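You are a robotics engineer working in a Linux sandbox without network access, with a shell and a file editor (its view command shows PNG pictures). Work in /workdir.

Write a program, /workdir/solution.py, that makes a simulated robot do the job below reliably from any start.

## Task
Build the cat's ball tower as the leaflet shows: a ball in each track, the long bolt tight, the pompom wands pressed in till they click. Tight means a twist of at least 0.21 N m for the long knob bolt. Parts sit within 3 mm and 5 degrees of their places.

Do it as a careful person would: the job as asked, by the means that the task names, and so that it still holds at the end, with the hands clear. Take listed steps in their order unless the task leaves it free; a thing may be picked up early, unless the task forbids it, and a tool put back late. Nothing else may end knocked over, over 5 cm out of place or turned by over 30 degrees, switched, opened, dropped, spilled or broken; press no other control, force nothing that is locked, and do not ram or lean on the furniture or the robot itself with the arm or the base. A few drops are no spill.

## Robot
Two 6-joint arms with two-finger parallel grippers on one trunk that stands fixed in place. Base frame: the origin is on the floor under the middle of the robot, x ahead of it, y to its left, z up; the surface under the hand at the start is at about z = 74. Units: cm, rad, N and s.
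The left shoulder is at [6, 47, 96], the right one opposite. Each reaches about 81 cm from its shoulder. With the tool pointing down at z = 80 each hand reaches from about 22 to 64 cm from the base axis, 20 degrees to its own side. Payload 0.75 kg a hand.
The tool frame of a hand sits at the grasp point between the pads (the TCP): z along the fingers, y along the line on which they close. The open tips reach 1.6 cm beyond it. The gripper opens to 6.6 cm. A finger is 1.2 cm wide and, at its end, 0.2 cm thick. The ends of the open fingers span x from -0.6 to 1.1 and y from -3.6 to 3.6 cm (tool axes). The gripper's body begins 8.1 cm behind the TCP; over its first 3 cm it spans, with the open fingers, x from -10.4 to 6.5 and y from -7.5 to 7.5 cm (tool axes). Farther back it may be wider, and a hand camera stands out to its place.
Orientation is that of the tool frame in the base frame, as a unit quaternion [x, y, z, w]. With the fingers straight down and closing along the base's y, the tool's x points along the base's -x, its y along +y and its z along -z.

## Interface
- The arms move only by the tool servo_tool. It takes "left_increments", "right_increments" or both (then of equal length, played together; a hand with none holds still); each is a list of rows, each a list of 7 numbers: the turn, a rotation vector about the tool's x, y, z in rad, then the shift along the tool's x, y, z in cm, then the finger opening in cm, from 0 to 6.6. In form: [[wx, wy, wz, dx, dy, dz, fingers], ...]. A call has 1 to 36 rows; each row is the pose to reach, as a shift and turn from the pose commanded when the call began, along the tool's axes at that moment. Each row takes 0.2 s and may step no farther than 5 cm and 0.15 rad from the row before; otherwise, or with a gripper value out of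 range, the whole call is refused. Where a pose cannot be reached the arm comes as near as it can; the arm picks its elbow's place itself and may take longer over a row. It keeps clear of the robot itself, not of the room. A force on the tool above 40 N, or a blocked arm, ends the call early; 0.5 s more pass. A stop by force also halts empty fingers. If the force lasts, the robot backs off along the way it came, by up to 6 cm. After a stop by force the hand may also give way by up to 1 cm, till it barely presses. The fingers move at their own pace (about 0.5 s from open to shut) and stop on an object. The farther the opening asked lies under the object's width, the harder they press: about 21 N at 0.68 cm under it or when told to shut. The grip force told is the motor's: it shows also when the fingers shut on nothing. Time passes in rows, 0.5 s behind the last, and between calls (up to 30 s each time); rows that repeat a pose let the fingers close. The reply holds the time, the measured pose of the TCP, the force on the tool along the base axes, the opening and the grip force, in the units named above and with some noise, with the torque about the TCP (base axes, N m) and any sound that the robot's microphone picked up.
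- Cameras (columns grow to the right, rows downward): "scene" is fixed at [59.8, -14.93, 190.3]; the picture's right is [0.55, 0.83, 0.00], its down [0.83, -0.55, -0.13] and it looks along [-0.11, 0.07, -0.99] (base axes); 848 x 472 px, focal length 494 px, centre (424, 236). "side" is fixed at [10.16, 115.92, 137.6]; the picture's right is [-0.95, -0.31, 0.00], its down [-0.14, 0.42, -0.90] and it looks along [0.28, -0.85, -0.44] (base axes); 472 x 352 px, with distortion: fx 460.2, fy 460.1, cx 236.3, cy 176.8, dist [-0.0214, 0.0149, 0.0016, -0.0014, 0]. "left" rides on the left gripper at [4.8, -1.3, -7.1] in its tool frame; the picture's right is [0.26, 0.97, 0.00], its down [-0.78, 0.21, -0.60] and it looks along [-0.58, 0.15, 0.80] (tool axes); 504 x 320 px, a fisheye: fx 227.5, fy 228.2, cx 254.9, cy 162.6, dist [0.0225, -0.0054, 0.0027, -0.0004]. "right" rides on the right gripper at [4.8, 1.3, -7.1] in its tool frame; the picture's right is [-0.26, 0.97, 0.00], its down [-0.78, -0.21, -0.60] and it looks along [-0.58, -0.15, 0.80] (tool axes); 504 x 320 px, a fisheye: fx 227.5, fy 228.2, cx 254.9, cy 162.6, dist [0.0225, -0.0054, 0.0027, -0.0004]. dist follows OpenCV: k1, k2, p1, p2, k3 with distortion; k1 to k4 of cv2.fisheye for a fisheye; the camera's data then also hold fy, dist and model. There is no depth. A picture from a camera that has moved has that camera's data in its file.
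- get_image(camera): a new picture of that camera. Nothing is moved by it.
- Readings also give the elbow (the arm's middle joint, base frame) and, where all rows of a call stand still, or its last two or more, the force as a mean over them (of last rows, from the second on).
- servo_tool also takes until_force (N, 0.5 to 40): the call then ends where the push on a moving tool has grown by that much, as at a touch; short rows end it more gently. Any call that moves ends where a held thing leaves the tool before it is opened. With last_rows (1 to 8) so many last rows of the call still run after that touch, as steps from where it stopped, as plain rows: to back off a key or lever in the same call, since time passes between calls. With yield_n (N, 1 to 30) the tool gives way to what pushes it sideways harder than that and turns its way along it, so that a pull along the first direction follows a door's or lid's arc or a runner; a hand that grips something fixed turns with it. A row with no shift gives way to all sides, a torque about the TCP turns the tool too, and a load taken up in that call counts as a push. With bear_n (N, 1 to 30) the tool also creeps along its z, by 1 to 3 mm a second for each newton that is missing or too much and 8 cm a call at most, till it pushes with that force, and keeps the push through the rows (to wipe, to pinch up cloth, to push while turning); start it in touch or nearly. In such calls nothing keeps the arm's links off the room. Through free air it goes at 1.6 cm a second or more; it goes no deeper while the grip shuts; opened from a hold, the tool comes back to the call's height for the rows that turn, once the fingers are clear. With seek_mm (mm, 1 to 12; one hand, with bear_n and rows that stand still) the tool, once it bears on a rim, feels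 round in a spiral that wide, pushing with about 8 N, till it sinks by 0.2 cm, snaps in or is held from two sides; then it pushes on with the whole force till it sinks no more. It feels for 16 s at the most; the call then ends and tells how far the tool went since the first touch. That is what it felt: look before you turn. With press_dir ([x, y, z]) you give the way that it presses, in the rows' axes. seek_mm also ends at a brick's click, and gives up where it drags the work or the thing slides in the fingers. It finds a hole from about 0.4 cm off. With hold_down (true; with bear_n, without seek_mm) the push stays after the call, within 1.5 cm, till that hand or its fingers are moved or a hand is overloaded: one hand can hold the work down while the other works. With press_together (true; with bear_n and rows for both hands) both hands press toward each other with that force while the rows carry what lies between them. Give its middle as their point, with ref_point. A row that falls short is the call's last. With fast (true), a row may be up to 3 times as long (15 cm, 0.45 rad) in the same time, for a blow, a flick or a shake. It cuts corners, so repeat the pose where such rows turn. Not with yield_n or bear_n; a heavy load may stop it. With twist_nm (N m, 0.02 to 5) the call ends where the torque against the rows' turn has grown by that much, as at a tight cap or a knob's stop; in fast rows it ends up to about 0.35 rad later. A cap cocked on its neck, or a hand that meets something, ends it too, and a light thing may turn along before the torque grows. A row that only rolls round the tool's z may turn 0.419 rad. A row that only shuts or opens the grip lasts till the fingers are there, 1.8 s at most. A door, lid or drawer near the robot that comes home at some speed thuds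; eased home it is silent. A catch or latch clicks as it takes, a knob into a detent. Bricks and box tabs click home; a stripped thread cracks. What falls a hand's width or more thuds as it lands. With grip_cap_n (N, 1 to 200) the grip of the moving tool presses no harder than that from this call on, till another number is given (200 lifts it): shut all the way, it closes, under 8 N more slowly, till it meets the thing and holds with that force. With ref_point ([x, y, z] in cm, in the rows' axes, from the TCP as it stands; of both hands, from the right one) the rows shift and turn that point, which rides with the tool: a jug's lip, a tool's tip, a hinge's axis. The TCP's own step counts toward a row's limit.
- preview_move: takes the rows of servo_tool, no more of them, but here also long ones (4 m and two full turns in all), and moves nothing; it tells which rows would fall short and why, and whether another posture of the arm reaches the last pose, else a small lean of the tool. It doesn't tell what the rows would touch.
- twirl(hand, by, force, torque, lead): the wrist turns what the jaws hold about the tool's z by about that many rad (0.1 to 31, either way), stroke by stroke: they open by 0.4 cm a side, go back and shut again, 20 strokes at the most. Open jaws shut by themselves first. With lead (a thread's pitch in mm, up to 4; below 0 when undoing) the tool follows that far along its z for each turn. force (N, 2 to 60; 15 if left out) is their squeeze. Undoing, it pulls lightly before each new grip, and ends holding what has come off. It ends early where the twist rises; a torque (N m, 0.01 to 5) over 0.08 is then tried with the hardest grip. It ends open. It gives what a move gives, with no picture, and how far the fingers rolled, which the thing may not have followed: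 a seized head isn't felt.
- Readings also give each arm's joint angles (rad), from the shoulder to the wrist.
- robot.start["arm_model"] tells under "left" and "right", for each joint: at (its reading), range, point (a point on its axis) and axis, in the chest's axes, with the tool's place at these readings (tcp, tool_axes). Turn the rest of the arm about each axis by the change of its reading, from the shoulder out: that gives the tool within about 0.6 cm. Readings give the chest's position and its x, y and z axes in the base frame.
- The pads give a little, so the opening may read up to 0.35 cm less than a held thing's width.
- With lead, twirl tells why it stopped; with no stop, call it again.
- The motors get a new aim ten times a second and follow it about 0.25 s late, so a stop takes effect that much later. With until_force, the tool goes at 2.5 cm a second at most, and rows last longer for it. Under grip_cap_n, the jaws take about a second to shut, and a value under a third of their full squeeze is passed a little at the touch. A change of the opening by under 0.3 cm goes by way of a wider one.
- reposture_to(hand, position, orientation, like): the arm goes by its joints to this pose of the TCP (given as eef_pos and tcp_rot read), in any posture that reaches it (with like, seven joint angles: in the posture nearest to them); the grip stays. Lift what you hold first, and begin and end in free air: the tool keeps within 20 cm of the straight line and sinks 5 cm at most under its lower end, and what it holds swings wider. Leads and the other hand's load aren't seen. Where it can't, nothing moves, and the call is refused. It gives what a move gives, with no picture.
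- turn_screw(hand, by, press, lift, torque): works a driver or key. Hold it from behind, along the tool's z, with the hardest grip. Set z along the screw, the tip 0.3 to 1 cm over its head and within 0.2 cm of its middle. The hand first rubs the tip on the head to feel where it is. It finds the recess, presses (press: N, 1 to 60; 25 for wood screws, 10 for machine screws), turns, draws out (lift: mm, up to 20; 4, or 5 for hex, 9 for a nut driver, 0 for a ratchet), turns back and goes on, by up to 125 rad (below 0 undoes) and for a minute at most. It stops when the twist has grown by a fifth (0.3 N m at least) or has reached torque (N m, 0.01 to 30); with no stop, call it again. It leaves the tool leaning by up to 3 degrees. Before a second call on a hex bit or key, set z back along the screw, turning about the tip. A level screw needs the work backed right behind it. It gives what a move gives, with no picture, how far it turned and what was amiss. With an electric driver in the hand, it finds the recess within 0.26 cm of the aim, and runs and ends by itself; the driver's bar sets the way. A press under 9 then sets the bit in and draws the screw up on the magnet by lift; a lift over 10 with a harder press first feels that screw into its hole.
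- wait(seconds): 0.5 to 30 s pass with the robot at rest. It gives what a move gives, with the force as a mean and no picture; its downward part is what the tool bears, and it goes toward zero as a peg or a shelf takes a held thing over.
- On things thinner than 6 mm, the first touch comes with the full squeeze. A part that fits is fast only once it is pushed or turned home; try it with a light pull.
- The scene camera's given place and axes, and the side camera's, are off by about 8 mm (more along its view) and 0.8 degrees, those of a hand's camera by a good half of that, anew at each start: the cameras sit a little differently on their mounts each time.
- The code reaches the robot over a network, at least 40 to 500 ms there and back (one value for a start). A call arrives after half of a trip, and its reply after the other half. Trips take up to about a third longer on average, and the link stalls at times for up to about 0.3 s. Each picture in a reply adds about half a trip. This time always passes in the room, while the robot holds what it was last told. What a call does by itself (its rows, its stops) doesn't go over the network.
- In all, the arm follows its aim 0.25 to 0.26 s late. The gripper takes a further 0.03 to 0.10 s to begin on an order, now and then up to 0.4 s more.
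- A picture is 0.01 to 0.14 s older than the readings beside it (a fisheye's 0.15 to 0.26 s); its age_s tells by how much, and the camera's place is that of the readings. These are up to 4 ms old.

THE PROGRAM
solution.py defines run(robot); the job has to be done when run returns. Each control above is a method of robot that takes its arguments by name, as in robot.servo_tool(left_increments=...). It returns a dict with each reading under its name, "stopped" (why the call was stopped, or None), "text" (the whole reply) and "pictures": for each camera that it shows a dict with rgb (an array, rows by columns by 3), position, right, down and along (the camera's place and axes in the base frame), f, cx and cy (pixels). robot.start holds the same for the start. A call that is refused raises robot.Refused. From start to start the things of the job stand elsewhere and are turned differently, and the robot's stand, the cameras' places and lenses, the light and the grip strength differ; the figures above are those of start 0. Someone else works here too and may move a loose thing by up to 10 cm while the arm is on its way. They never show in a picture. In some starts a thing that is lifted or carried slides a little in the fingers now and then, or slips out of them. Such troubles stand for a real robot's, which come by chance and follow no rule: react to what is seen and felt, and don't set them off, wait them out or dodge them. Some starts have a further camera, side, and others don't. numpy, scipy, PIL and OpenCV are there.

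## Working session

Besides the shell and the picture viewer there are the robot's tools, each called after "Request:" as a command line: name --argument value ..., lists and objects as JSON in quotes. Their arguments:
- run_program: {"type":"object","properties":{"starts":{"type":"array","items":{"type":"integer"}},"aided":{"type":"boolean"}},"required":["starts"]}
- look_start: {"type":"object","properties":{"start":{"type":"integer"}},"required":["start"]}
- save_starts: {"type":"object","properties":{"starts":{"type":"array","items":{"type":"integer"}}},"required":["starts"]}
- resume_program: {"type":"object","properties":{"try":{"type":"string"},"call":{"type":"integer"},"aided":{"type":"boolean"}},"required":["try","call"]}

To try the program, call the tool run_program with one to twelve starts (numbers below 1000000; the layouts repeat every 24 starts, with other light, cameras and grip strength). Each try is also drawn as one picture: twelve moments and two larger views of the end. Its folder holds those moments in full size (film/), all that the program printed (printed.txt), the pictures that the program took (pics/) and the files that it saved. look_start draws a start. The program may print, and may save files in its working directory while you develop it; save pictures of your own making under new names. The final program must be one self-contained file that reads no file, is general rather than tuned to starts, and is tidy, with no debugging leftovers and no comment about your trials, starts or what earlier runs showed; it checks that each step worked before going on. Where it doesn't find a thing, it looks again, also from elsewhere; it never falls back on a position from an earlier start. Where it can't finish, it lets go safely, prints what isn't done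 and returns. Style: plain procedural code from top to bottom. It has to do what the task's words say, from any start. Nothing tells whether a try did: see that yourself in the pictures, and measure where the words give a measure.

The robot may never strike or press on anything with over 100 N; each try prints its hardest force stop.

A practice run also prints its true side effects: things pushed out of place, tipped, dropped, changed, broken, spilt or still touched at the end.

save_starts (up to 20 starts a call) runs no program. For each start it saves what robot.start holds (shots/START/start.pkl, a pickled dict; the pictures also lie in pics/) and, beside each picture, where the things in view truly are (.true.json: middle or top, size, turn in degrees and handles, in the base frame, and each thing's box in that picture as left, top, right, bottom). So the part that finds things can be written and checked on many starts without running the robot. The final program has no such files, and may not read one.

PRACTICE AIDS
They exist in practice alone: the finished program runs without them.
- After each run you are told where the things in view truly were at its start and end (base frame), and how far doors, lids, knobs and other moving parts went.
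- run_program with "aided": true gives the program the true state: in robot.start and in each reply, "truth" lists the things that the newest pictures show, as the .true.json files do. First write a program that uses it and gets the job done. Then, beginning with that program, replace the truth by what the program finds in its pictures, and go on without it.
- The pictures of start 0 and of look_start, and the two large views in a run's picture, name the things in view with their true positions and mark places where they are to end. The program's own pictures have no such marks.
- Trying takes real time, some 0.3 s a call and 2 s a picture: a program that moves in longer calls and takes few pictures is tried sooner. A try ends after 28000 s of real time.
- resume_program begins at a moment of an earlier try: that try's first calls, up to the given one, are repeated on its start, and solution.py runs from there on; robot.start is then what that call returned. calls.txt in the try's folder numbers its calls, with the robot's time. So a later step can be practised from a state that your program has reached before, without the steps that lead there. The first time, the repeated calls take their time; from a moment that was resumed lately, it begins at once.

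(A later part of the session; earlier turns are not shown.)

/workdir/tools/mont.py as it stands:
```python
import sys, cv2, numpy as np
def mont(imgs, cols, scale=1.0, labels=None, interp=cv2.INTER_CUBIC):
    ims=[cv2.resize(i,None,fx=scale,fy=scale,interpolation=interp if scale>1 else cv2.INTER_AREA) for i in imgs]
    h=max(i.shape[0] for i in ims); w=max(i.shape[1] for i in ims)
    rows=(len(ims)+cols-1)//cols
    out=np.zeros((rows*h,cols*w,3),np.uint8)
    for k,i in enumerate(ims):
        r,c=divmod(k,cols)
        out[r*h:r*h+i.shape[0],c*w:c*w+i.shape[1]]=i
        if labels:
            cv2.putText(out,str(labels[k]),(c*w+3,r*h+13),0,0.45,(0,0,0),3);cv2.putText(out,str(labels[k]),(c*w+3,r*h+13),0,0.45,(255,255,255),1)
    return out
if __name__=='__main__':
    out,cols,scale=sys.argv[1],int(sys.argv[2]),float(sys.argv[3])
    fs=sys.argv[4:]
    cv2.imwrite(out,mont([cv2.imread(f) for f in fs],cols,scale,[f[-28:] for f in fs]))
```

View /workdir/v/a.png

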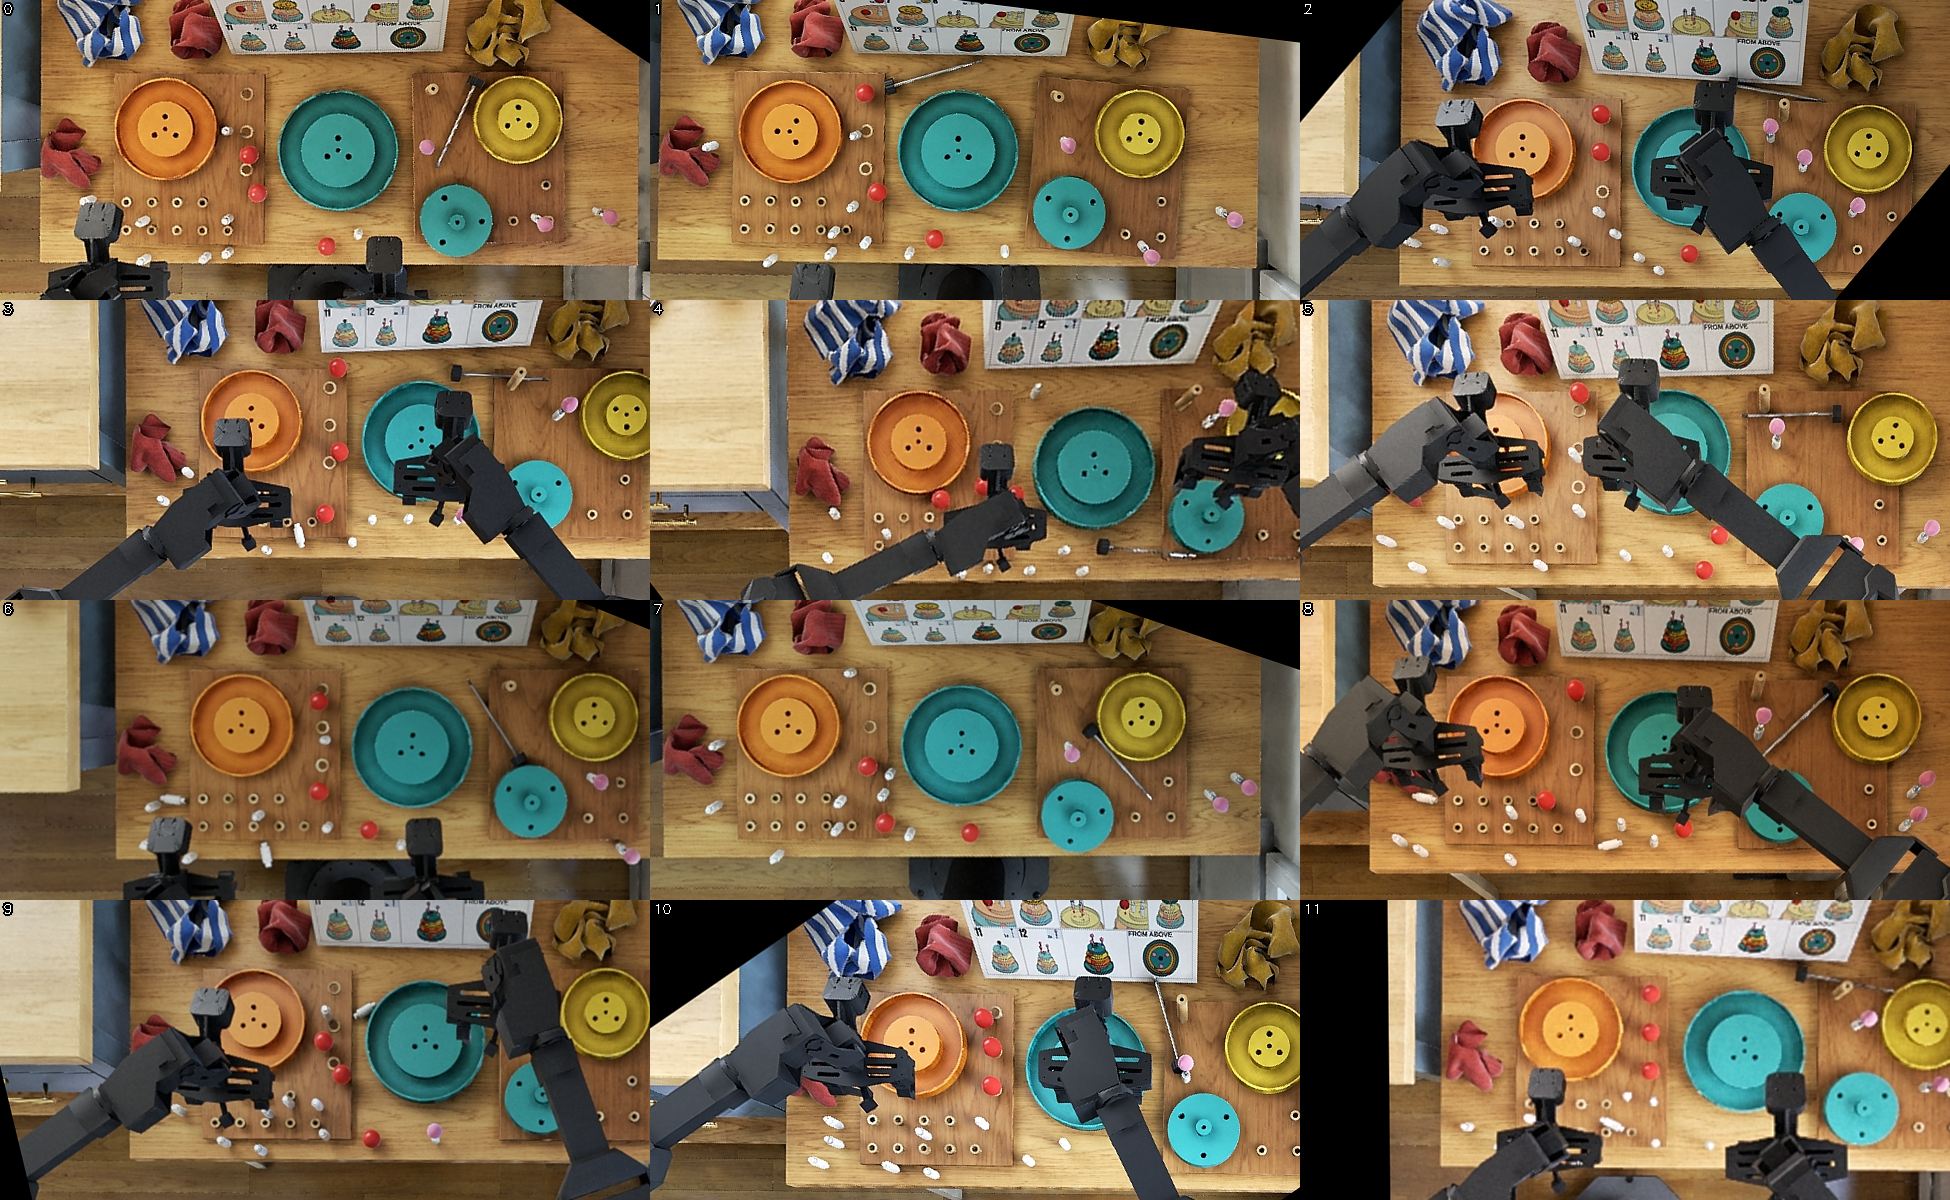

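View /workdir/v/b.png

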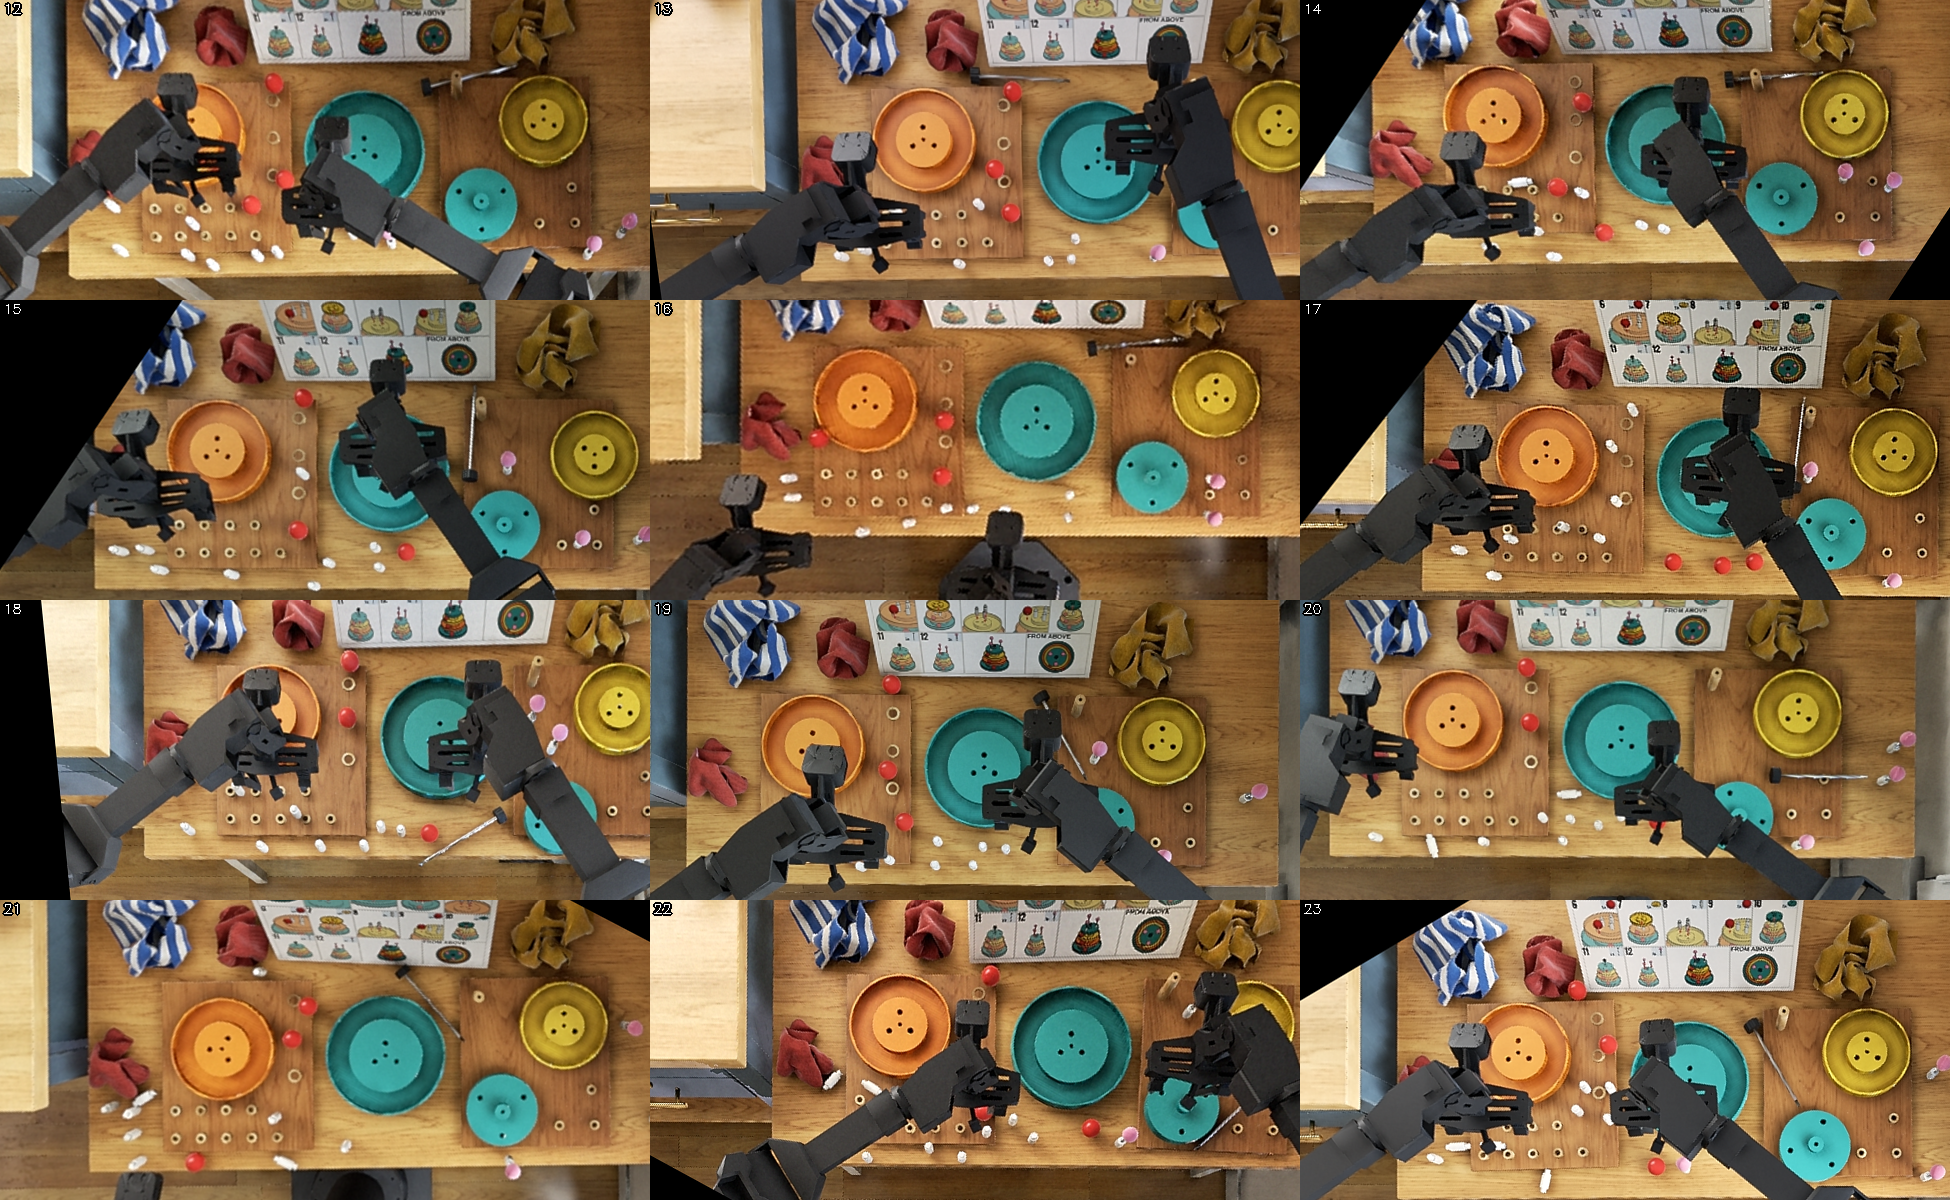

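```bash
cd /workdir; mkdir -p src; cat > src/x0.py <<'E'
import numpy as np, pickle, time
from scipy.spatial.transform import Rotation as Rot
LOG=[]
CMD={}
GAP={'left':6.6,'right':6.6}
def keep(name,args,r):
    LOG.append((name,args,{k:v for k,v in r.items()},{h:(CMD[h][0].copy(),CMD[h][1].copy()) for h in CMD}))
    return r
def ori(head,tilt=0.0):
    """head: direction the camera looks to; tilt>0 leans the fingers that way"""
    return Rot.from_euler('z',head,degrees=True).as_matrix()@Rot.from_euler('y',-tilt,degrees=True).as_matrix()@np.diag([-1.,1,-1])
def move(robot,h,p,R,gap=None,v=3.0,hold=0,**kw):
    p0,R0=CMD[h]; p=np.array(p,float)
    if gap is not None: GAP[h]=gap
    w=Rot.from_matrix(R0.T@R).as_rotvec(); d=R0.T@(p-p0)
    n=int(max(1,np.ceil(np.linalg.norm(w)/0.12),np.ceil(np.linalg.norm(d)/v)))
    rows=[[*map(float,w*k/n),*map(float,d*k/n),GAP[h]] for k in range(1,n+1)]
    rows+=[rows[-1]]*hold
    t=time.time()
    r=robot.servo_tool(**{h+'_increments':rows},**kw)
    CMD[h]=(p,R)
    keep('servo',(h,kw),r)
    Rm=Rot.from_quat(r[h+'_tcp_rot']).as_matrix()
    print(h,'n',len(rows),'t',r['time_s'],'real %.1f'%(time.time()-t),'cmd',p,'err',np.round(np.array(r[h+'_eef_pos'])-p,2),np.round(np.degrees(Rot.from_matrix(Rm@R.T).as_rotvec()),1),'F',r[h+'_contact_force'],r['stopped'],list(r['pictures']))
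    return r
def pic(robot,c):
    t=time.time()
    r=keep('pic',c,robot.get_image(camera=c))
    print('pic',c,r.get('time_s'),'real %.1f'%(time.time()-t))
    return r
def run(robot):
    for h in GAP:
        CMD[h]=(np.array(robot.start[h+'_eef_pos']),Rot.from_quat(robot.start[h+'_tcp_rot']).as_matrix())
    try:
        r=move(robot,'right',[46,-10,92],ori(40)); print(r['text'])
        r=pic(robot,'right'); print(r['text'], r.keys())
        move(robot,'right',[47,-10,83],ori(40)); pic(robot,'right')
        move(robot,'right',[51,-7,80],ori(40,15)); pic(robot,'right')
        move(robot,'right',[60,-12,90],ori(20,30)); pic(robot,'right')
        move(robot,'right',[66,-14,90],ori(10,45)); pic(robot,'right')
        move(robot,'right',[40,-12,92],ori(0,0))
        move(robot,'right',[35,-10,82],ori(0,0)); pic(robot,'right')
        move(robot,'right',[37,-29,88],ori(0,0)); pic(robot,'right')
        move(robot,'right',[37,-29,82],ori(0,0)); pic(robot,'right')
        move(robot,'right',[45,-25,84],ori(0,10)); pic(robot,'right')
        move(robot,'right',[45,-25,94],ori(0,10))
        move(robot,'right',[56,-33,92],ori(70,0)); pic(robot,'right')
        move(robot,'right',[59,-35,82],ori(70,0)); pic(robot,'right')
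        move(robot,'right',[54,-41,82],ori(0,0)); pic(robot,'right')
        move(robot,'right',[54,-41,95],ori(0,0),gap=0,hold=3); pic(robot,'right')
        move(robot,'right',[54,-41,95],ori(0,0),gap=3,hold=3); pic(robot,'right')
        r=robot.preview_move(right_increments=[[0,0,0,-30,0,0,3]]); print(r)
        move(robot,'left',[48,28,92],ori(-20,0)); pic(robot,'left')
        move(robot,'left',[50,28,82],ori(-20,0)); pic(robot,'left')
        move(robot,'left',[50,28,92],ori(-20,0))
        move(robot,'left',[60,5,92],ori(-20,35)); pic(robot,'left')
        move(robot,'left',[66,5,96],ori(-15,50)); pic(robot,'left')
        pic(robot,'side'); pic(robot,'scene')
    finally:
        pickle.dump(LOG,open('log.pkl','wb'))
E
cp src/x0.py solution.py
```

```text
(no output)
```

Request:
run_program --starts '[0]' --aided true

```text
start 0: the program ran to its end; ended at 38 s after 42 calls; force stops 0; side effects: none; picture: runs/003_start0/film.png
truly, at the start (base frame, cm): ball tower base middle [52.5, -6.0, 75.4], turned -90.0 degrees; wide ball track middle [56.5, 27.8, 75.9], turned -90.0 degrees; narrow ball track middle [58.8, -41.2, 75.9], turned -89.0 degrees; tower roof middle [38.9, -29.2, 76.7], turned -2.0 degrees; tower post middle [42.4, 43.0, 76.4], turned 97.0 degrees; tower post middle [32.3, 15.6, 76.4], turned -65.0 degrees; tower post middle [31.3, 20.0, 76.4], turned -11.0 degrees; tower post middle [38.5, 31.9, 77.3], turned 90.0 degrees; tower post middle [36.1, -10.0, 76.4], turned -161.0 degrees; tower post middle [37.4, 43.6, 76.4], turned -148.0 degrees; tower post middle [30.8, 32.0, 76.4], turned 21.0 degrees; tower post middle [39.0, 15.4, 77.3], turned -95.0 degrees; tower post middle [56.2, 15.5, 77.3],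 turned 101.0 degrees; cat ball middle [44.1, 9.7, 76.7], turned -35.0 degrees; cat ball middle [33.5, -3.8, 75.8], turned 175.0 degrees; cat ball middle [51.5, 11.4, 76.7], turned -94.0 degrees
truly, at the end (base frame, cm): ball tower base middle [52.5, -6.0, 75.4], turned -90.0 degrees; wide ball track middle [56.5, 27.8, 75.9], turned -90.0 degrees; narrow ball track middle [58.8, -41.2, 75.9], turned -89.0 degrees; tower roof middle [38.9, -29.2, 76.7], turned -2.0 degrees; tower post middle [42.4, 43.0, 76.4], turned 97.0 degrees; tower post middle [32.3, 15.6, 76.4], turned -65.0 degrees; tower post middle [31.3, 20.0, 76.4], turned -11.0 degrees; tower post middle [38.5, 31.9, 77.3], turned 90.0 degrees; tower post middle [36.1, -10.0, 76.4], turned -161.0 degrees; tower post middle [37.4, 43.6, 76.4], turned -148.0 degrees; tower post middle [30.8, 32.0, 76.4], turned 21.0 degrees; tower post middle [39.0, 15.4, 77.3], turned -95.0 degrees; tower post middle [56.2, 15.5, 77.3], turned 101.0 degrees; cat ball middle [44.1, 9.7, 76.7], turned -35.0 degrees; cat ball middle [33.5, -3.8, 75.8], turned 175.0 degrees; cat ball middle [51.5, 11.4, 76.7], turned -94.0 degrees
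': [17.2, 17.2, 2.0], 'yaw': -89.0, 'tilt': 0, 'foot_top_z': [74.9, 76.9]}, {'name': 'tower roof', 'centre': [38.9, -29.2, 76.7], 'size': [14.0, 14.0, 3.6], 'yaw': -2.0, 'tilt': 0, 'foot_top_z': [74.9, 78.5]}, {'name': 'tower post', 'centre': [42.4, 43.0, 76.4], 'size': [1.6, 1.6, 4.8], 'yaw': 97.0, 'tilt': 0, 'foot_top_z': [74.0, 78.8]}, {'name': 'tower post', 'centre': [32.3, 15.6, 76.4], 'size': [1.6, 1.6, 4.8], 'yaw': -65.0, 'tilt': 0, 'foot_top_z': [74.0, 78.8]}, {'name': 'tower post', 'centre': [31.3, 20.0, 76.4], 'size': [1.6, 1.6, 4.8], 'yaw': -11.0, 'tilt': 0, 'foot_top_z': [74.0, 78.8]}, {'name': 'tower post', 'centre': [38.5, 31.9, 77.3], 'size': [1.6, 1.6, 4.8], 'yaw': 90.0, 'tilt': 0, 'foot_top_z': [74.9, 79.7]}, {'name': 'tower post', 'centre': [36.1, -10.0, 76.4], 'size': [1.6, 1.6, 4.8], 'yaw': -161.0, 'tilt': 0, 'foot_top_z': [74.0, 78.8]}, {'name': 'tower post', 'centre': [37.4, 43.6, 76.4], 'size': [1.6, 1.6, 4.8], 'yaw': -148.0, 'tilt': 0, 'foot_top_z': [74.0, 78.8]}, {'name': 'tower post', 'centre': [30.8, 32.0, 76.4], 'size': [1.6, 1.6, 4.8], 'yaw': 21.0, 'tilt': 0, 'foot_top_z': [74.0, 78.8]}, {'name': 'tower post', 'centre': [39.0, 15.4, 77.3], 'size': [1.6, 1.6, 4.8], 'yaw': -95.0, 'tilt': 0, 'foot_top_z': [74.9, 79.7]}, {'name': 'tower post', 'centre': [56.2, 15.5, 77.3], 'size': [1.6, 1.6, 4.8], 'yaw': 101.0, 'tilt': 0, 'foot_top_z': [74.9, 79.7]}, {'name': 'cat ball', 'centre': [44.1, 9.7, 76.7], 'size': [3.6, 3.6, 3.6], 'yaw': -35.0, 'tilt': 0, 'foot_top_z': [74.9, 78.5]}, {'name': 'cat ball', 'centre': [33.5, -3.8, 75.8], 'size': [3.6, 3.6, 3.6], 'yaw': 175.0, 'tilt': 0, 'foot_top_z': [74.0, 77.6]}, {'name': 'cat ball', 'centre': [51.5, 11.4, 76.7], 'size': [3.6, 3.6, 3.6], 'yaw': -94.0, 'tilt': 0, 'foot_top_z': [74.9, 78.5]}], 'pictures': {}}
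left n 7 t 30.8 real 2.0 cmd [48. 28. 92.] err [-0.35 -0.13  0.36] [0.  0.2 0.2] F [-10.6, 4.0, 0.9] None []
pic left None real 2.2
left n 4 t 32.3 real 1.5 cmd [50. 28. 82.] err [-0.02 -0.25  0.57] [-0.1 -0.1 -0. ] F [-3.2, 1.0, 2.8] None []
pic left None real 1.5
left n 4 t 33.8 real 1.7 cmd [50. 28. 92.] err [-0.3  -0.06 -1.74] [ 0.8  1.8 -0. ] F [0.4, -0.7, -5.1] None []
left n 9 t 36.2 real 3.1 cmd [60.  5. 92.] err [-0.04  0.09  0.22] [-0.1  0.3  0. ] F [-15.8, 14.9, -2.7] None []
pic left None real 2.4
left n 3 t 37.5 real 1.6 cmd [66.  5. 96.] err [-0.13 -0.11 -0.1 ] [-0.   0.5 -0.3] F [-7.9, 7.7, 0.1] None []
pic left None real 1.7
pic side None real 1.8
pic scene None real 1.2
```

```bash
cd /workdir; ls runs/003_start0 runs/003_start0/pics | head -40; cut -c1-330 runs/003_start0/printed.txt; head -5 runs/003_start0/calls.txt | cut -c1-200; python3 tools/mont.py v/a.png 4 1 $(ls runs/003_start0/pics/*{right,left}.png | grep -v /000)
```

```text
runs/003_start0:
calls.txt
film
film.png
log.pkl
pics
printed.txt
solution.py

runs/003_start0/pics:
000_left.json
000_left.png
000_right.json
000_right.png
000_scene.json
000_scene.png
000_side.json
000_side.png
002_right.json
002_right.png
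004_right.json
004_right.png
006_right.json
006_right.png
009_right.json
009_right.png
011_right.json
011_right.png
015_right.json
015_right.png
017_right.json
017_right.png
019_right.json
019_right.png
021_right.json
021_right.png
025_right.json
025_right.png
027_right.json
027_right.png
right n 7 t 2.0 real 2.6 cmd [ 46. -10.  92.] err [-0.19  0.03  0.36] [ 0.2  0.1 -0.2] F [-13.2, -12.9, -3.1] None []
time_s: 2.0
left_eef_pos: [36.43, 20.55, 105.15]
left_tcp_rot: [0.001, 1.0, 0.003, -0.003]
left_contact_force: [-4.0, 3.4, -3.8]
left_wrist_torque: [-0.24, -0.16, -0.01]
left_finger_gap: 6.59
left_grasp_force: 0.0
left_joint angles: [0.716, 0.155, 0.0, 1.401, 0.0, 1.595, 0.714]
left_elbow: [13.91, 40.12, 124.72]
right_eef_pos: [45.81, -9.97, 92.36]
right_tcp_rot: [-0.34, 0.94, 0.002, 0.0]
right_contact_force: [-13.2, -12.9, -3.1]
right_wrist_torque: [0.09, -0.23, -0.03]
right_finger_gap: 6.59
right_grasp_force: 0.1
right_joint angles: [0.747, 0.728, 0.0, 0.913, 0.003, 1.497, 0.051]
right_elbow: [23.91, -30.4, 114.4]
right joints allow a turn about the tool's z of: [2.967, -2.967]
chest position: [0.0, 0.01, 96.0]
chest axes: [[1.0, 0.0, 0.0], [0.0, 1.0, 0.0], [0.0, 0.0, 1.0]]
pic right None real 2.1
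taken dict_keys(['stopped', 'text', 'taken', 'truth', 'pictures'])
right n 4 t 3.4 real 1.5 cmd [ 47. -10.  83.] err [0.09 0.28 0.72] [ 0.5 -0.2 -0. ] F [1.3, 1.7, 3.1] None []
pic right None real 1.5
right n 3 t 4.7 real 1.4 cmd [51. -7. 80.] err [-0.04  0.31  0.79] [0.1 0.  0.1] F [2.4, 2.3, 3.1] None []
pic right None real 2.3
right n 5 t 6.4 real 2.2 cmd [ 60. -12.  90.] err [-0.51 -0.13 -2.81] [-1.2  2.6  0.4] F [-0.7, 0.0, -5.1] None []
pic right None real 2.4
right n 3 t 7.6 real 1.5 cmd [ 66. -14.  90.] err [-0.37  0.07  0.11] [0.2 0.9 0.1] F [-12.2, -6.4, 0.9] None []
pic right None real 1.6
right n 9 t 10.1 real 2.8 cmd [ 40. -12.  92.] err [ 0.31  0.   -1.28] [-1.1  0.7 -0.1] F [10.4, 10.7, -0.5] None []
right n 4 t 11.5 real 1.8 cmd [ 35. -10.  82.] err [0.33 0.05 0.83] [ 0.3 -0.5 -0.2] F [1.7, 1.1, 4.3] None []
pic right None real 2.2
right n 7 t 13.5 real 2.7 cmd [ 37. -29.  88.] err [-0.05  0.29 -0.6 ] [-0.2  0.8 -0.1] F [8.6, 5.0, -3.2] None []
pic right None real 1.6
right n 2 t 14.6 real 1.1 cmd [ 37. -29.  82.] err [0.15 0.29 0.68] [ 0.6 -0.5 -0.2] F [1.1, 0.7, 4.4] None []
pic right None real 1.7
right n 4 t 16.2 real 1.8 cmd [ 45. -25.  84.] err [-0.26 -0.08  0.31] [ 0.5  0.2 -0.2] F [-8.4, -5.3, 0.5] None []
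pic right None real 1.5
right n 4 t 17.7 real 1.8 cmd [ 45. -25.  94.] err [-0.17 -0.12 -1.5 ] [-0.8  1.9 -0.2] F [-0.3, 0.4, -6.6] None []
right n 11 t 20.5 real 4.1 cmd [ 56. -33.  92.] err [-0.24  0.23  0.17] [ 0.7  0.4 -0.4] F [-14.8, -4.3, -2.5] None []
pic right None real 2.0
right n 4 t 21.9 real 1.8 cmd [ 59. -35.  82.] err [-0.38  0.35  0.18] [ 0.5  0.6 -0.1] F [-14.2, -2.4, 1.8] None []
pic right None real 1.6
right n 11 t 24.8 real 3.5 cmd [ 54. -41.  82.] err [-0.46  0.41 -1.53] [0.5 1.9 0.5] F [13.8, 2.5, -3.2] None []
pic right None real 2.1
right n 8 t 27.0 real 2.9 cmd [ 54. -41.  95.] err [-0.34  0.22 -1.89] [0.3 2.3 0.2] F [1.0, -0.1, -6.1] None []
pic right None real 1.4
right n 4 t 28.7 real 1.9 cmd [ 54. -41.  95.] err [-0.23  0.23 -1.7 ] [0.5 1.9 0.2] F [-0.5, 0.9, -5.2] None []
pic right None real 1.4
{'stopped': None, 'text': 'right hand would fall short: row 1 (row 1: the arm is stretched; short by 20.9 cm and 0.0 rad; no clear posture reaches the last pose from here)', 'right hand would fall short': 'row 1 (row 1: the arm is stretched; short by 20.9 cm and 0.0 rad; no clear posture reaches the last pose from here)', 'truth
left n 7 t 30.8 real 2.0 cmd [48. 28. 92.] err [-0.35 -0.13  0.36] [0.  0.2 0.2] F [-10.6, 4.0, 0.9] None []
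pic left None real 2.2
left n 4 t 32.3 real 1.5 cmd [50. 28. 82.] err [-0.02 -0.25  0.57] [-0.1 -0.1 -0. ] F [-3.2, 1.0, 2.8] None []
pic left None real 1.5
left n 4 t 33.8 real 1.7 cmd [50. 28. 92.] err [-0.3  -0.06 -1.74] [ 0.8  1.8 -0. ] F [0.4, -0.7, -5.1] None []
left n 9 t 36.2 real 3.1 cmd [60.  5. 92.] err [-0.04  0.09  0.22] [-0.1  0.3  0. ] F [-15.8, 14.9, -2.7] None []
pic left None real 2.4
left n 3 t 37.5 real 1.6 cmd [66.  5. 96.] err [-0.13 -0.11 -0.1 ] [-0.   0.5 -0.3] F [-7.9, 7.7, 0.1] None []
pic left None real 1.7
pic side None real 1.8
pic scene None real 1.2
1 2.0 s servo_tool
2 2.0 s get_image
3 3.4 s servo_tool
4 3.5 s get_image
5 4.7 s servo_tool
```

View /workdir/v/a.png

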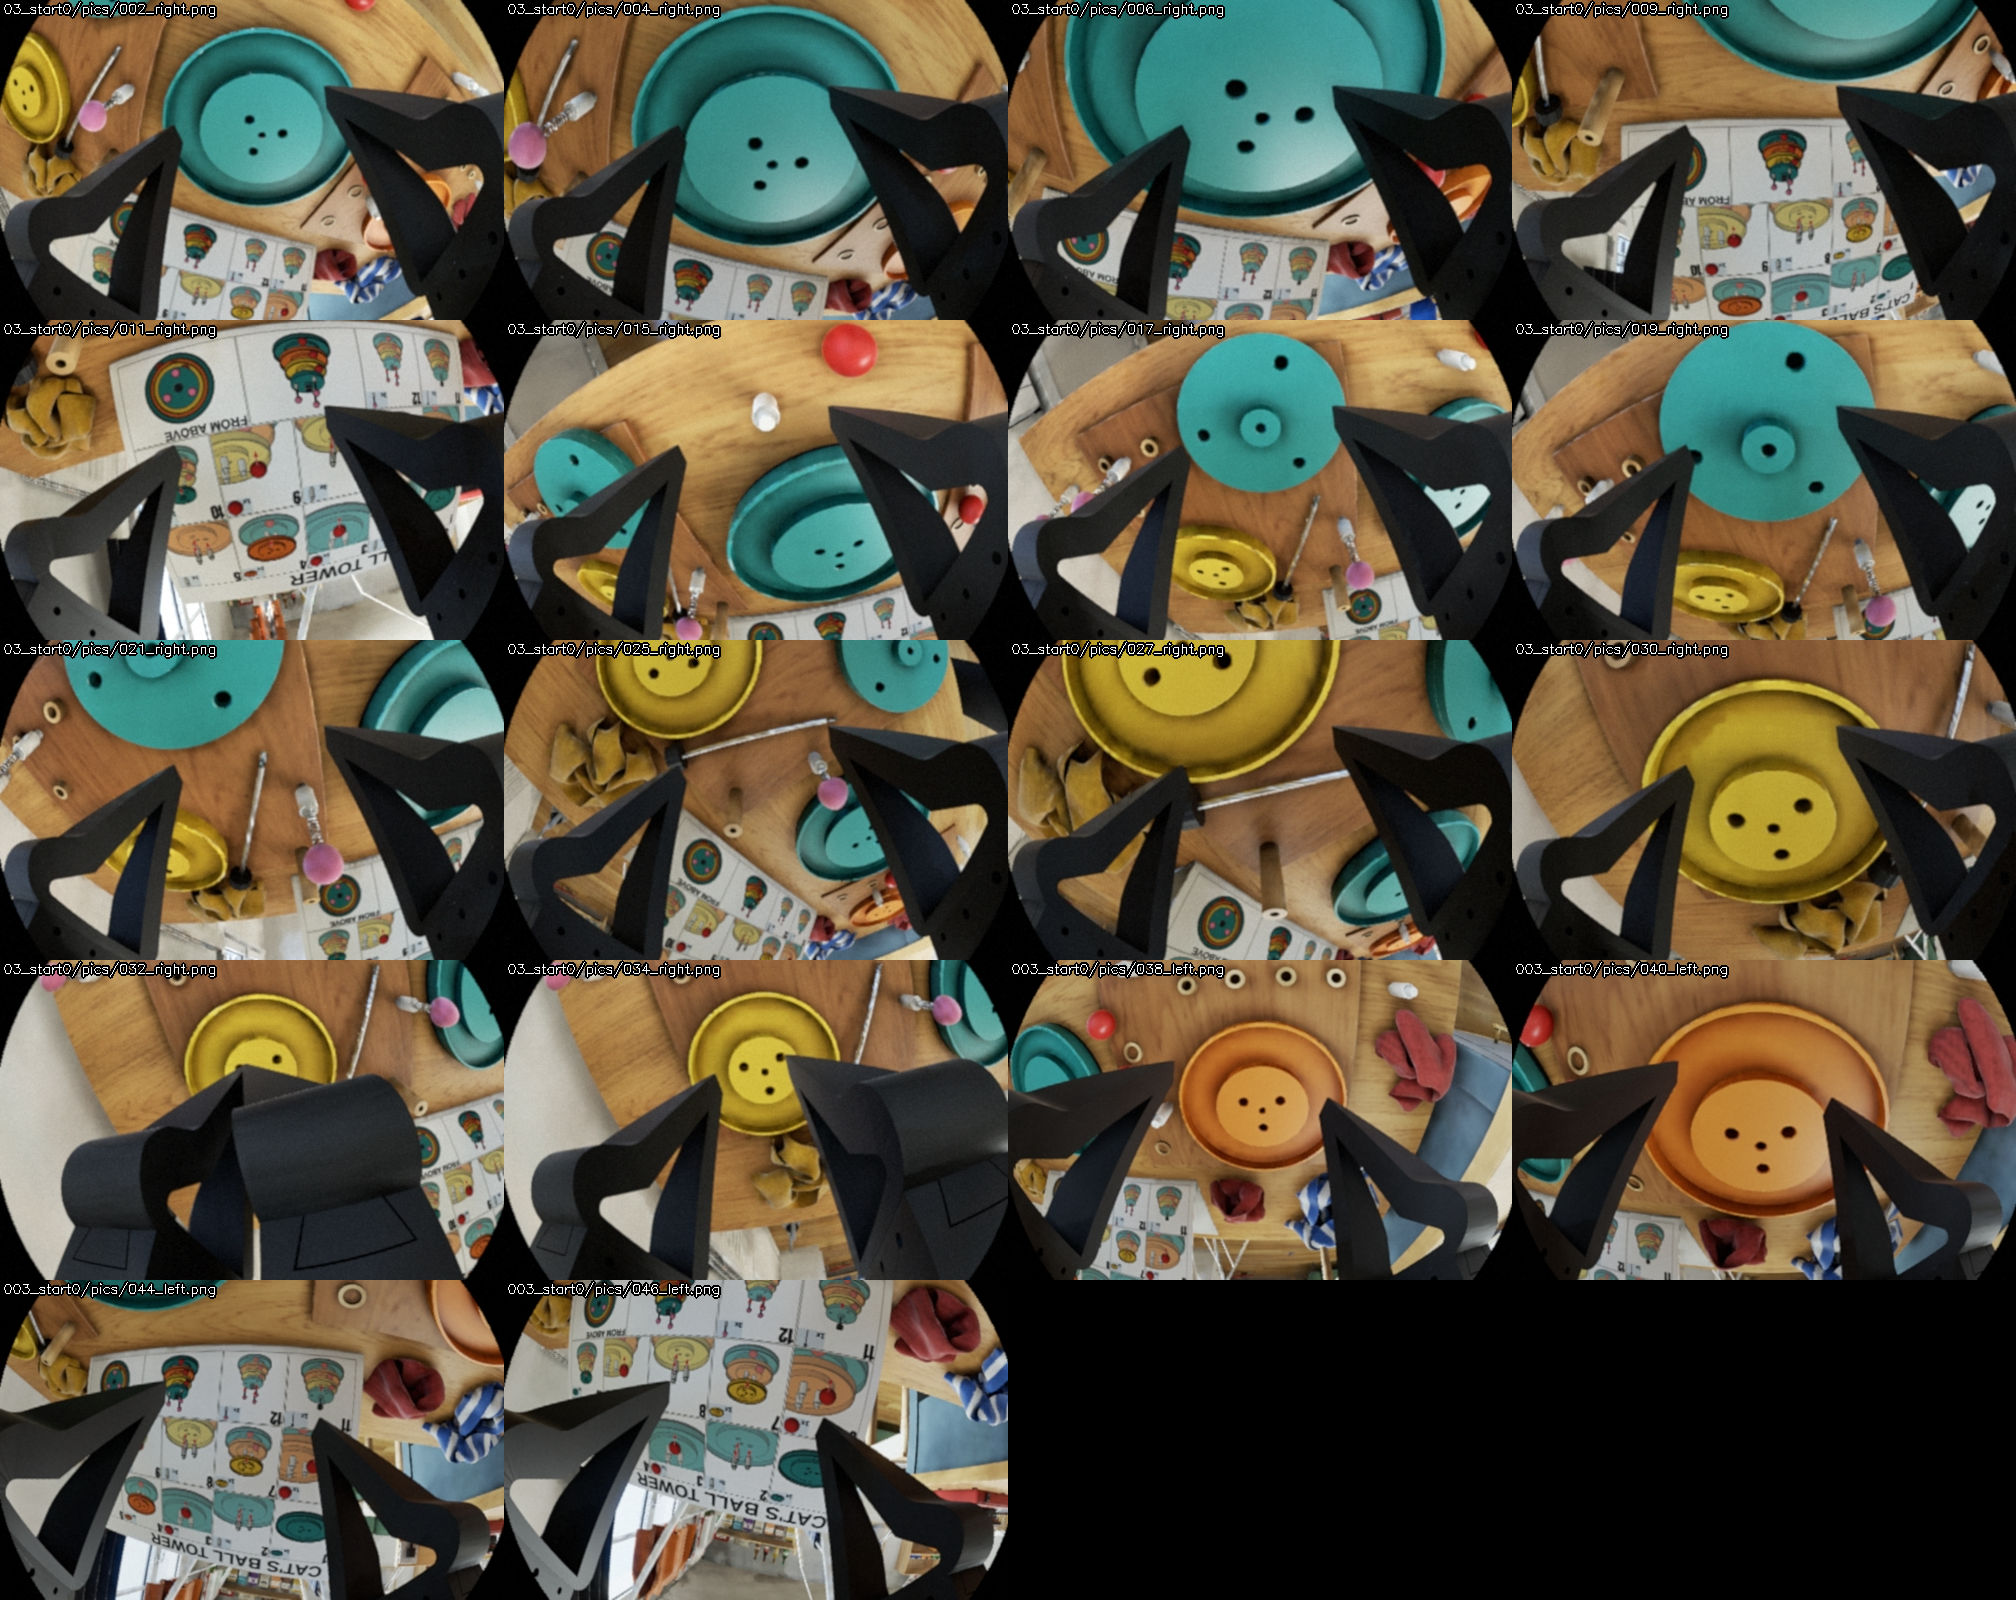

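```bash
cd /workdir; cat > tools/kin.py <<'E'
import numpy as np
from scipy.spatial.transform import Rotation as Rot
J6=[0,1,3,4,5,6]
def rv(w): return Rot.from_rotvec(w).as_matrix()
def fk(M,q,jac=False):
    R=np.eye(3);t=np.zeros(3);ax=[];pt=[]
    for k,j in enumerate(J6):
        a=np.array(M['axis'][j]);a=a/np.linalg.norm(a);c=np.array(M['point'][j])
        ax.append(R@a);pt.append(R@c+t)
        Rj=rv(a*(q[k]-M['at'][j]))
        t=t+R@(c-Rj@c);R=R@Rj
    p=R@np.array(M['tcp'])+t
    U,_,V=np.linalg.svd(np.array(M['tool_axes']).T)
    Rt=R@U@V
    if jac: return p+[0,0,96],Rt,np.array([np.r_[np.cross(a,p-c),a] for a,c in zip(ax,pt)]).T
    return p+[0,0,96],Rt
def ik(M,p,R,q):
    q=np.array(q,float)
    for _ in range(30):
        p0,R0,J=fk(M,q,True)
        e=np.r_[p-p0,Rot.from_matrix(R@R0.T).as_rotvec()]
        q+=np.linalg.solve(J,e)
        if np.abs(e).max()<1e-6:break
    return q
E
python3 - <<'E'
import sys; sys.path.insert(0,'tools')
from kin import *
import pickle
np.set_printoptions(precision=3,suppress=True,linewidth=200)
S=pickle.load(open('shots/0/start.pkl','rb'))
L=pickle.load(open('runs/003_start0/log.pkl','rb'))
qp={h:np.array(S[h+'_joint angles'])[J6] for h in('left','right')}
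for n,a,r,c in L:
    if n!='servo':continue
    h=a[0];M=S['arm_model'][h]
    q=np.array(r[h+'_joint angles'])[J6]
    p,R,J=fk(M,q,True)
    qm=ik(M,np.array(r[h+'_eef_pos']),Rot.from_quat(r[h+'_tcp_rot']).as_matrix(),q)
    qc=ik(M,*c[h],q)
    J[:3]/=100
    tau=J.T@np.r_[r[h+'_contact_force'],r[h+'_wrist_torque']]
    print(h[0],'dq',np.round(q-qp[h],2),'cmd-q',np.round((qc-qm)*1000),'tau',np.round(tau,2),'fk',np.round(p-r[h+'_eef_pos'],2))
    qp[h]=q
print(L[1][2]['pictures']['right'].keys(), L[1][2]['pictures']['right']['position'],L[1][2]['pictures']['right']['right'])
for s in range(24):
    S=pickle.load(open(f'shots/{s}/start.pkl','rb'))
    o=[]
    for h in('left','right'):
        c=S['pictures'][h];R=Rot.from_quat(S[h+'_tcp_rot']).as_matrix()
        o+=[np.round(R.T@(c['position']-S[h+'_eef_pos']),2),R.T@c['along']]
    if s<6: print(s,*o,S['arm_model']['left']['point'][1],c['cx'],c['dist'])
E
```

```text
r dq [-0.14  0.54 -0.53  0.   -0.03 -0.83] cmd-q [-1.  9. -4. -4. -3. -5.] tau [-0.29  2.13  4.77 -0.19  3.46  0.03] fk [ 0.07 -0.01 -0.  ]
r dq [-0.01  0.12  0.08  0.   -0.2  -0.02] cmd-q [ -1.   5.  15.  -5. -12.   0.] tau [ 0.19 -1.74 -1.25 -0.02 -0.18  0.02] fk [0.01 0.   0.02]
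r dq [-0.    0.04  0.04 -0.01 -0.34  0.  ] cmd-q [ -4.   6.  16.  -2. -20.  -0.] tau [ 0.03 -2.16 -1.79  0.06 -0.58  0.05] fk [-0.01  0.01 -0.  ]
r dq [-0.12 -0.07 -0.03 -0.15 -0.09  0.29] cmd-q [  1. -39.  -6. -17.  -3.  15.] tau [0.28 3.15 1.92 0.27 0.37 0.03] fk [ 0.01 -0.05 -0.04]
r dq [-0.03  0.01 -0.01 -0.31 -0.23  0.36] cmd-q [ -1.   9.  -6. -24. -11.  15.] tau [0.12 0.39 2.81 0.36 2.1  0.05] fk [-0.   -0.01  0.03]
r dq [ 0.21 -0.29  0.31  0.47  0.68  0.11] cmd-q [  2. -36.  16.   6.  -3.  -1.] tau [ 0.08 -0.77 -4.26 -0.08 -3.22 -0.06] fk [-0.03  0.06  0.05]
r dq [ 0.1   0.03  0.23  0.   -0.29  0.1 ] cmd-q [  4.  13.   9.   3. -12.  -2.] tau [-0.27 -2.   -1.51 -0.14 -0.11 -0.04] fk [ 0.04  0.02 -0.  ]
r dq [-0.37 -0.38  0.45  0.   -0.05 -0.37] cmd-q [ -6. -22.   8.  -4.   0.  -5.] tau [-0.03 -0.01 -3.2  -0.04 -2.3   0.01] fk [ 0.02 -0.01 -0.03]
r dq [-0.    0.09  0.06  0.   -0.18 -0.  ] cmd-q [-2. 15.  6. -6. -9. -2.] tau [ 0.05 -1.51 -1.25 -0.05 -0.02 -0.03] fk [-0.05  0.    0.01]
r dq [ 0.02  0.12 -0.25 -0.12  0.    0.1 ] cmd-q [  3.  13. -10. -13.  -2.   7.] tau [-0.21  0.69  3.3   0.12  1.7   0.03] fk [0.03 0.04 0.05]
r dq [ 0.   -0.11 -0.14  0.02  0.28 -0.03] cmd-q [  3. -31.  -4.  -6.  -0.   1.] tau [ 0.24  2.74  1.81  0.13 -0.05 -0.01] fk [-0.02  0.02  0.  ]
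r dq [-0.28  0.33 -0.53  0.11  0.32 -1.54] cmd-q [ -0.   6.  -4. -14.  -4.  -4.] tau [-0.08  1.65  4.34  0.05  2.86  0.05] fk [0.02 0.02 0.06]
r dq [-0.05  0.2  -0.02  0.   -0.17 -0.05] cmd-q [ -4.   7.  -7. -12.  -9.  -2.] tau [0.46 1.27 4.07 0.19 3.14 0.04] fk [0.01 0.05 0.03]
r dq [-0.1  -0.16  0.37  0.   -0.19  1.11] cmd-q [ -5. -34.   5. -14.  -3.  11.] tau [ 0.3  -0.36 -3.91  0.17 -2.54  0.  ] fk [-0.    0.04  0.05]
r dq [-0.01 -0.16 -0.17 -0.    0.34  0.01] cmd-q [ -1. -31. -14. -11.   6.   5.] tau [-0.15  2.61  1.19  0.03 -0.54  0.03] fk [-0.01 -0.04  0.03]
r dq [ 0.    0.   -0.01  0.    0.    0.  ] cmd-q [ -0. -29. -11. -12.   7.   6.] tau [ 0.44  2.26  1.33  0.25 -0.22  0.01] fk [ 0.01 -0.04 -0.02]
l dq [-0.28  0.25  0.07 -0.   -0.32 -0.63] cmd-q [ -5.  10.  -3.  -1. -10.  -8.] tau [ 0.37  0.29  3.3   0.1   2.55 -0.01] fk [-0.02 -0.01 -0.  ]
l dq [-0.02  0.2   0.02  0.   -0.22 -0.03] cmd-q [ -4.   9.   6.  -2. -12.  -3.] tau [ 0.22 -0.63  0.69 -0.05  0.93 -0.04] fk [-0.  0. -0.]
l dq [-0.   -0.09 -0.12  0.    0.24  0.  ] cmd-q [ -4. -33.  -6.  -0.   4.  -3.] tau [ 0.22  2.11  0.94  0.04 -0.45  0.01] fk [0.02 0.02 0.02]
l dq [ 0.31  0.42 -0.7  -0.25 -0.31  0.39] cmd-q [ 2.  3.  3. -6. -8.  4.] tau [-1.36  2.43  4.56  0.11  3.73  0.06] fk [-0.03 -0.01 -0.03]
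l dq [-0.02  0.18 -0.37 -0.15 -0.04  0.08] cmd-q [ -0.  -7.  15. -13. -11.  10.] tau [-1.2  -0.25  0.66 -0.15  1.41  0.06] fk [-0.03 -0.06  0.05]
dict_keys(['position', 'right', 'down', 'along', 'f', 'cx', 'cy', 'fy', 'dist', 'model', 'age_s', 'rgb']) [ 41.31 -12.06  99.4 ] [-0.423  0.906  0.006]
0 [ 4.82 -1.25 -7.01] [-0.577  0.154  0.802] [ 4.83  1.35 -7.06] [-0.576 -0.154  0.803] [6.0, 47.0, 0.0] 254.9 [ 0.022 -0.005  0.003 -0.   ]
1 [ 4.74 -1.27 -7.07] [-0.576  0.151  0.803] [ 4.74  1.29 -7.06] [-0.575 -0.155  0.803] [6.0, 47.0, 0.0] 254.9 [ 0.022 -0.005  0.003 -0.   ]
2 [ 4.8  -1.29 -7.05] [-0.577  0.152  0.802] [ 4.85  1.29 -7.06] [-0.577 -0.154  0.802] [6.0, 47.0, 0.0] 254.9 [ 0.022 -0.005  0.003 -0.   ]
3 [ 4.89 -1.3  -6.98] [-0.577  0.153  0.803] [ 4.82  1.34 -7.08] [-0.578 -0.153  0.802] [6.0, 47.0, 0.0] 254.9 [ 0.022 -0.005  0.003 -0.   ]
4 [ 4.86 -1.26 -7.05] [-0.577  0.15   0.803] [ 4.85  1.26 -7.02] [-0.576 -0.153  0.803] [6.0, 47.0, 0.0] 254.9 [ 0.022 -0.005  0.003 -0.   ]
5 [ 4.67 -1.24 -6.85] [-0.578  0.152  0.802] [ 4.78  1.24 -7.08] [-0.577 -0.153  0.803] [6.0, 47.0, 0.0] 254.9 [ 0.022 -0.005  0.003 -0.   ]
```

```bash
cd /workdir; python3 - <<'E'
import sys; sys.path.insert(0,'tools')
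from mont import *
P='runs/003_start0/pics/'
def cr(f,x,y,w,h): return cv2.imread(P+f+'.png')[y:y+h,x:x+w]
ims=[cr('021_right',200,100,180,180),cr('027_right',130,100,220,180),cr('015_right',200,0,200,180),cr('004_right',0,30,160,180),cr('011_right',130,20,220,180),cr('025_right',150,50,220,180)]
cv2.imwrite('v/a.png',mont(ims,3,3))
E
```

```text
(no output)
```

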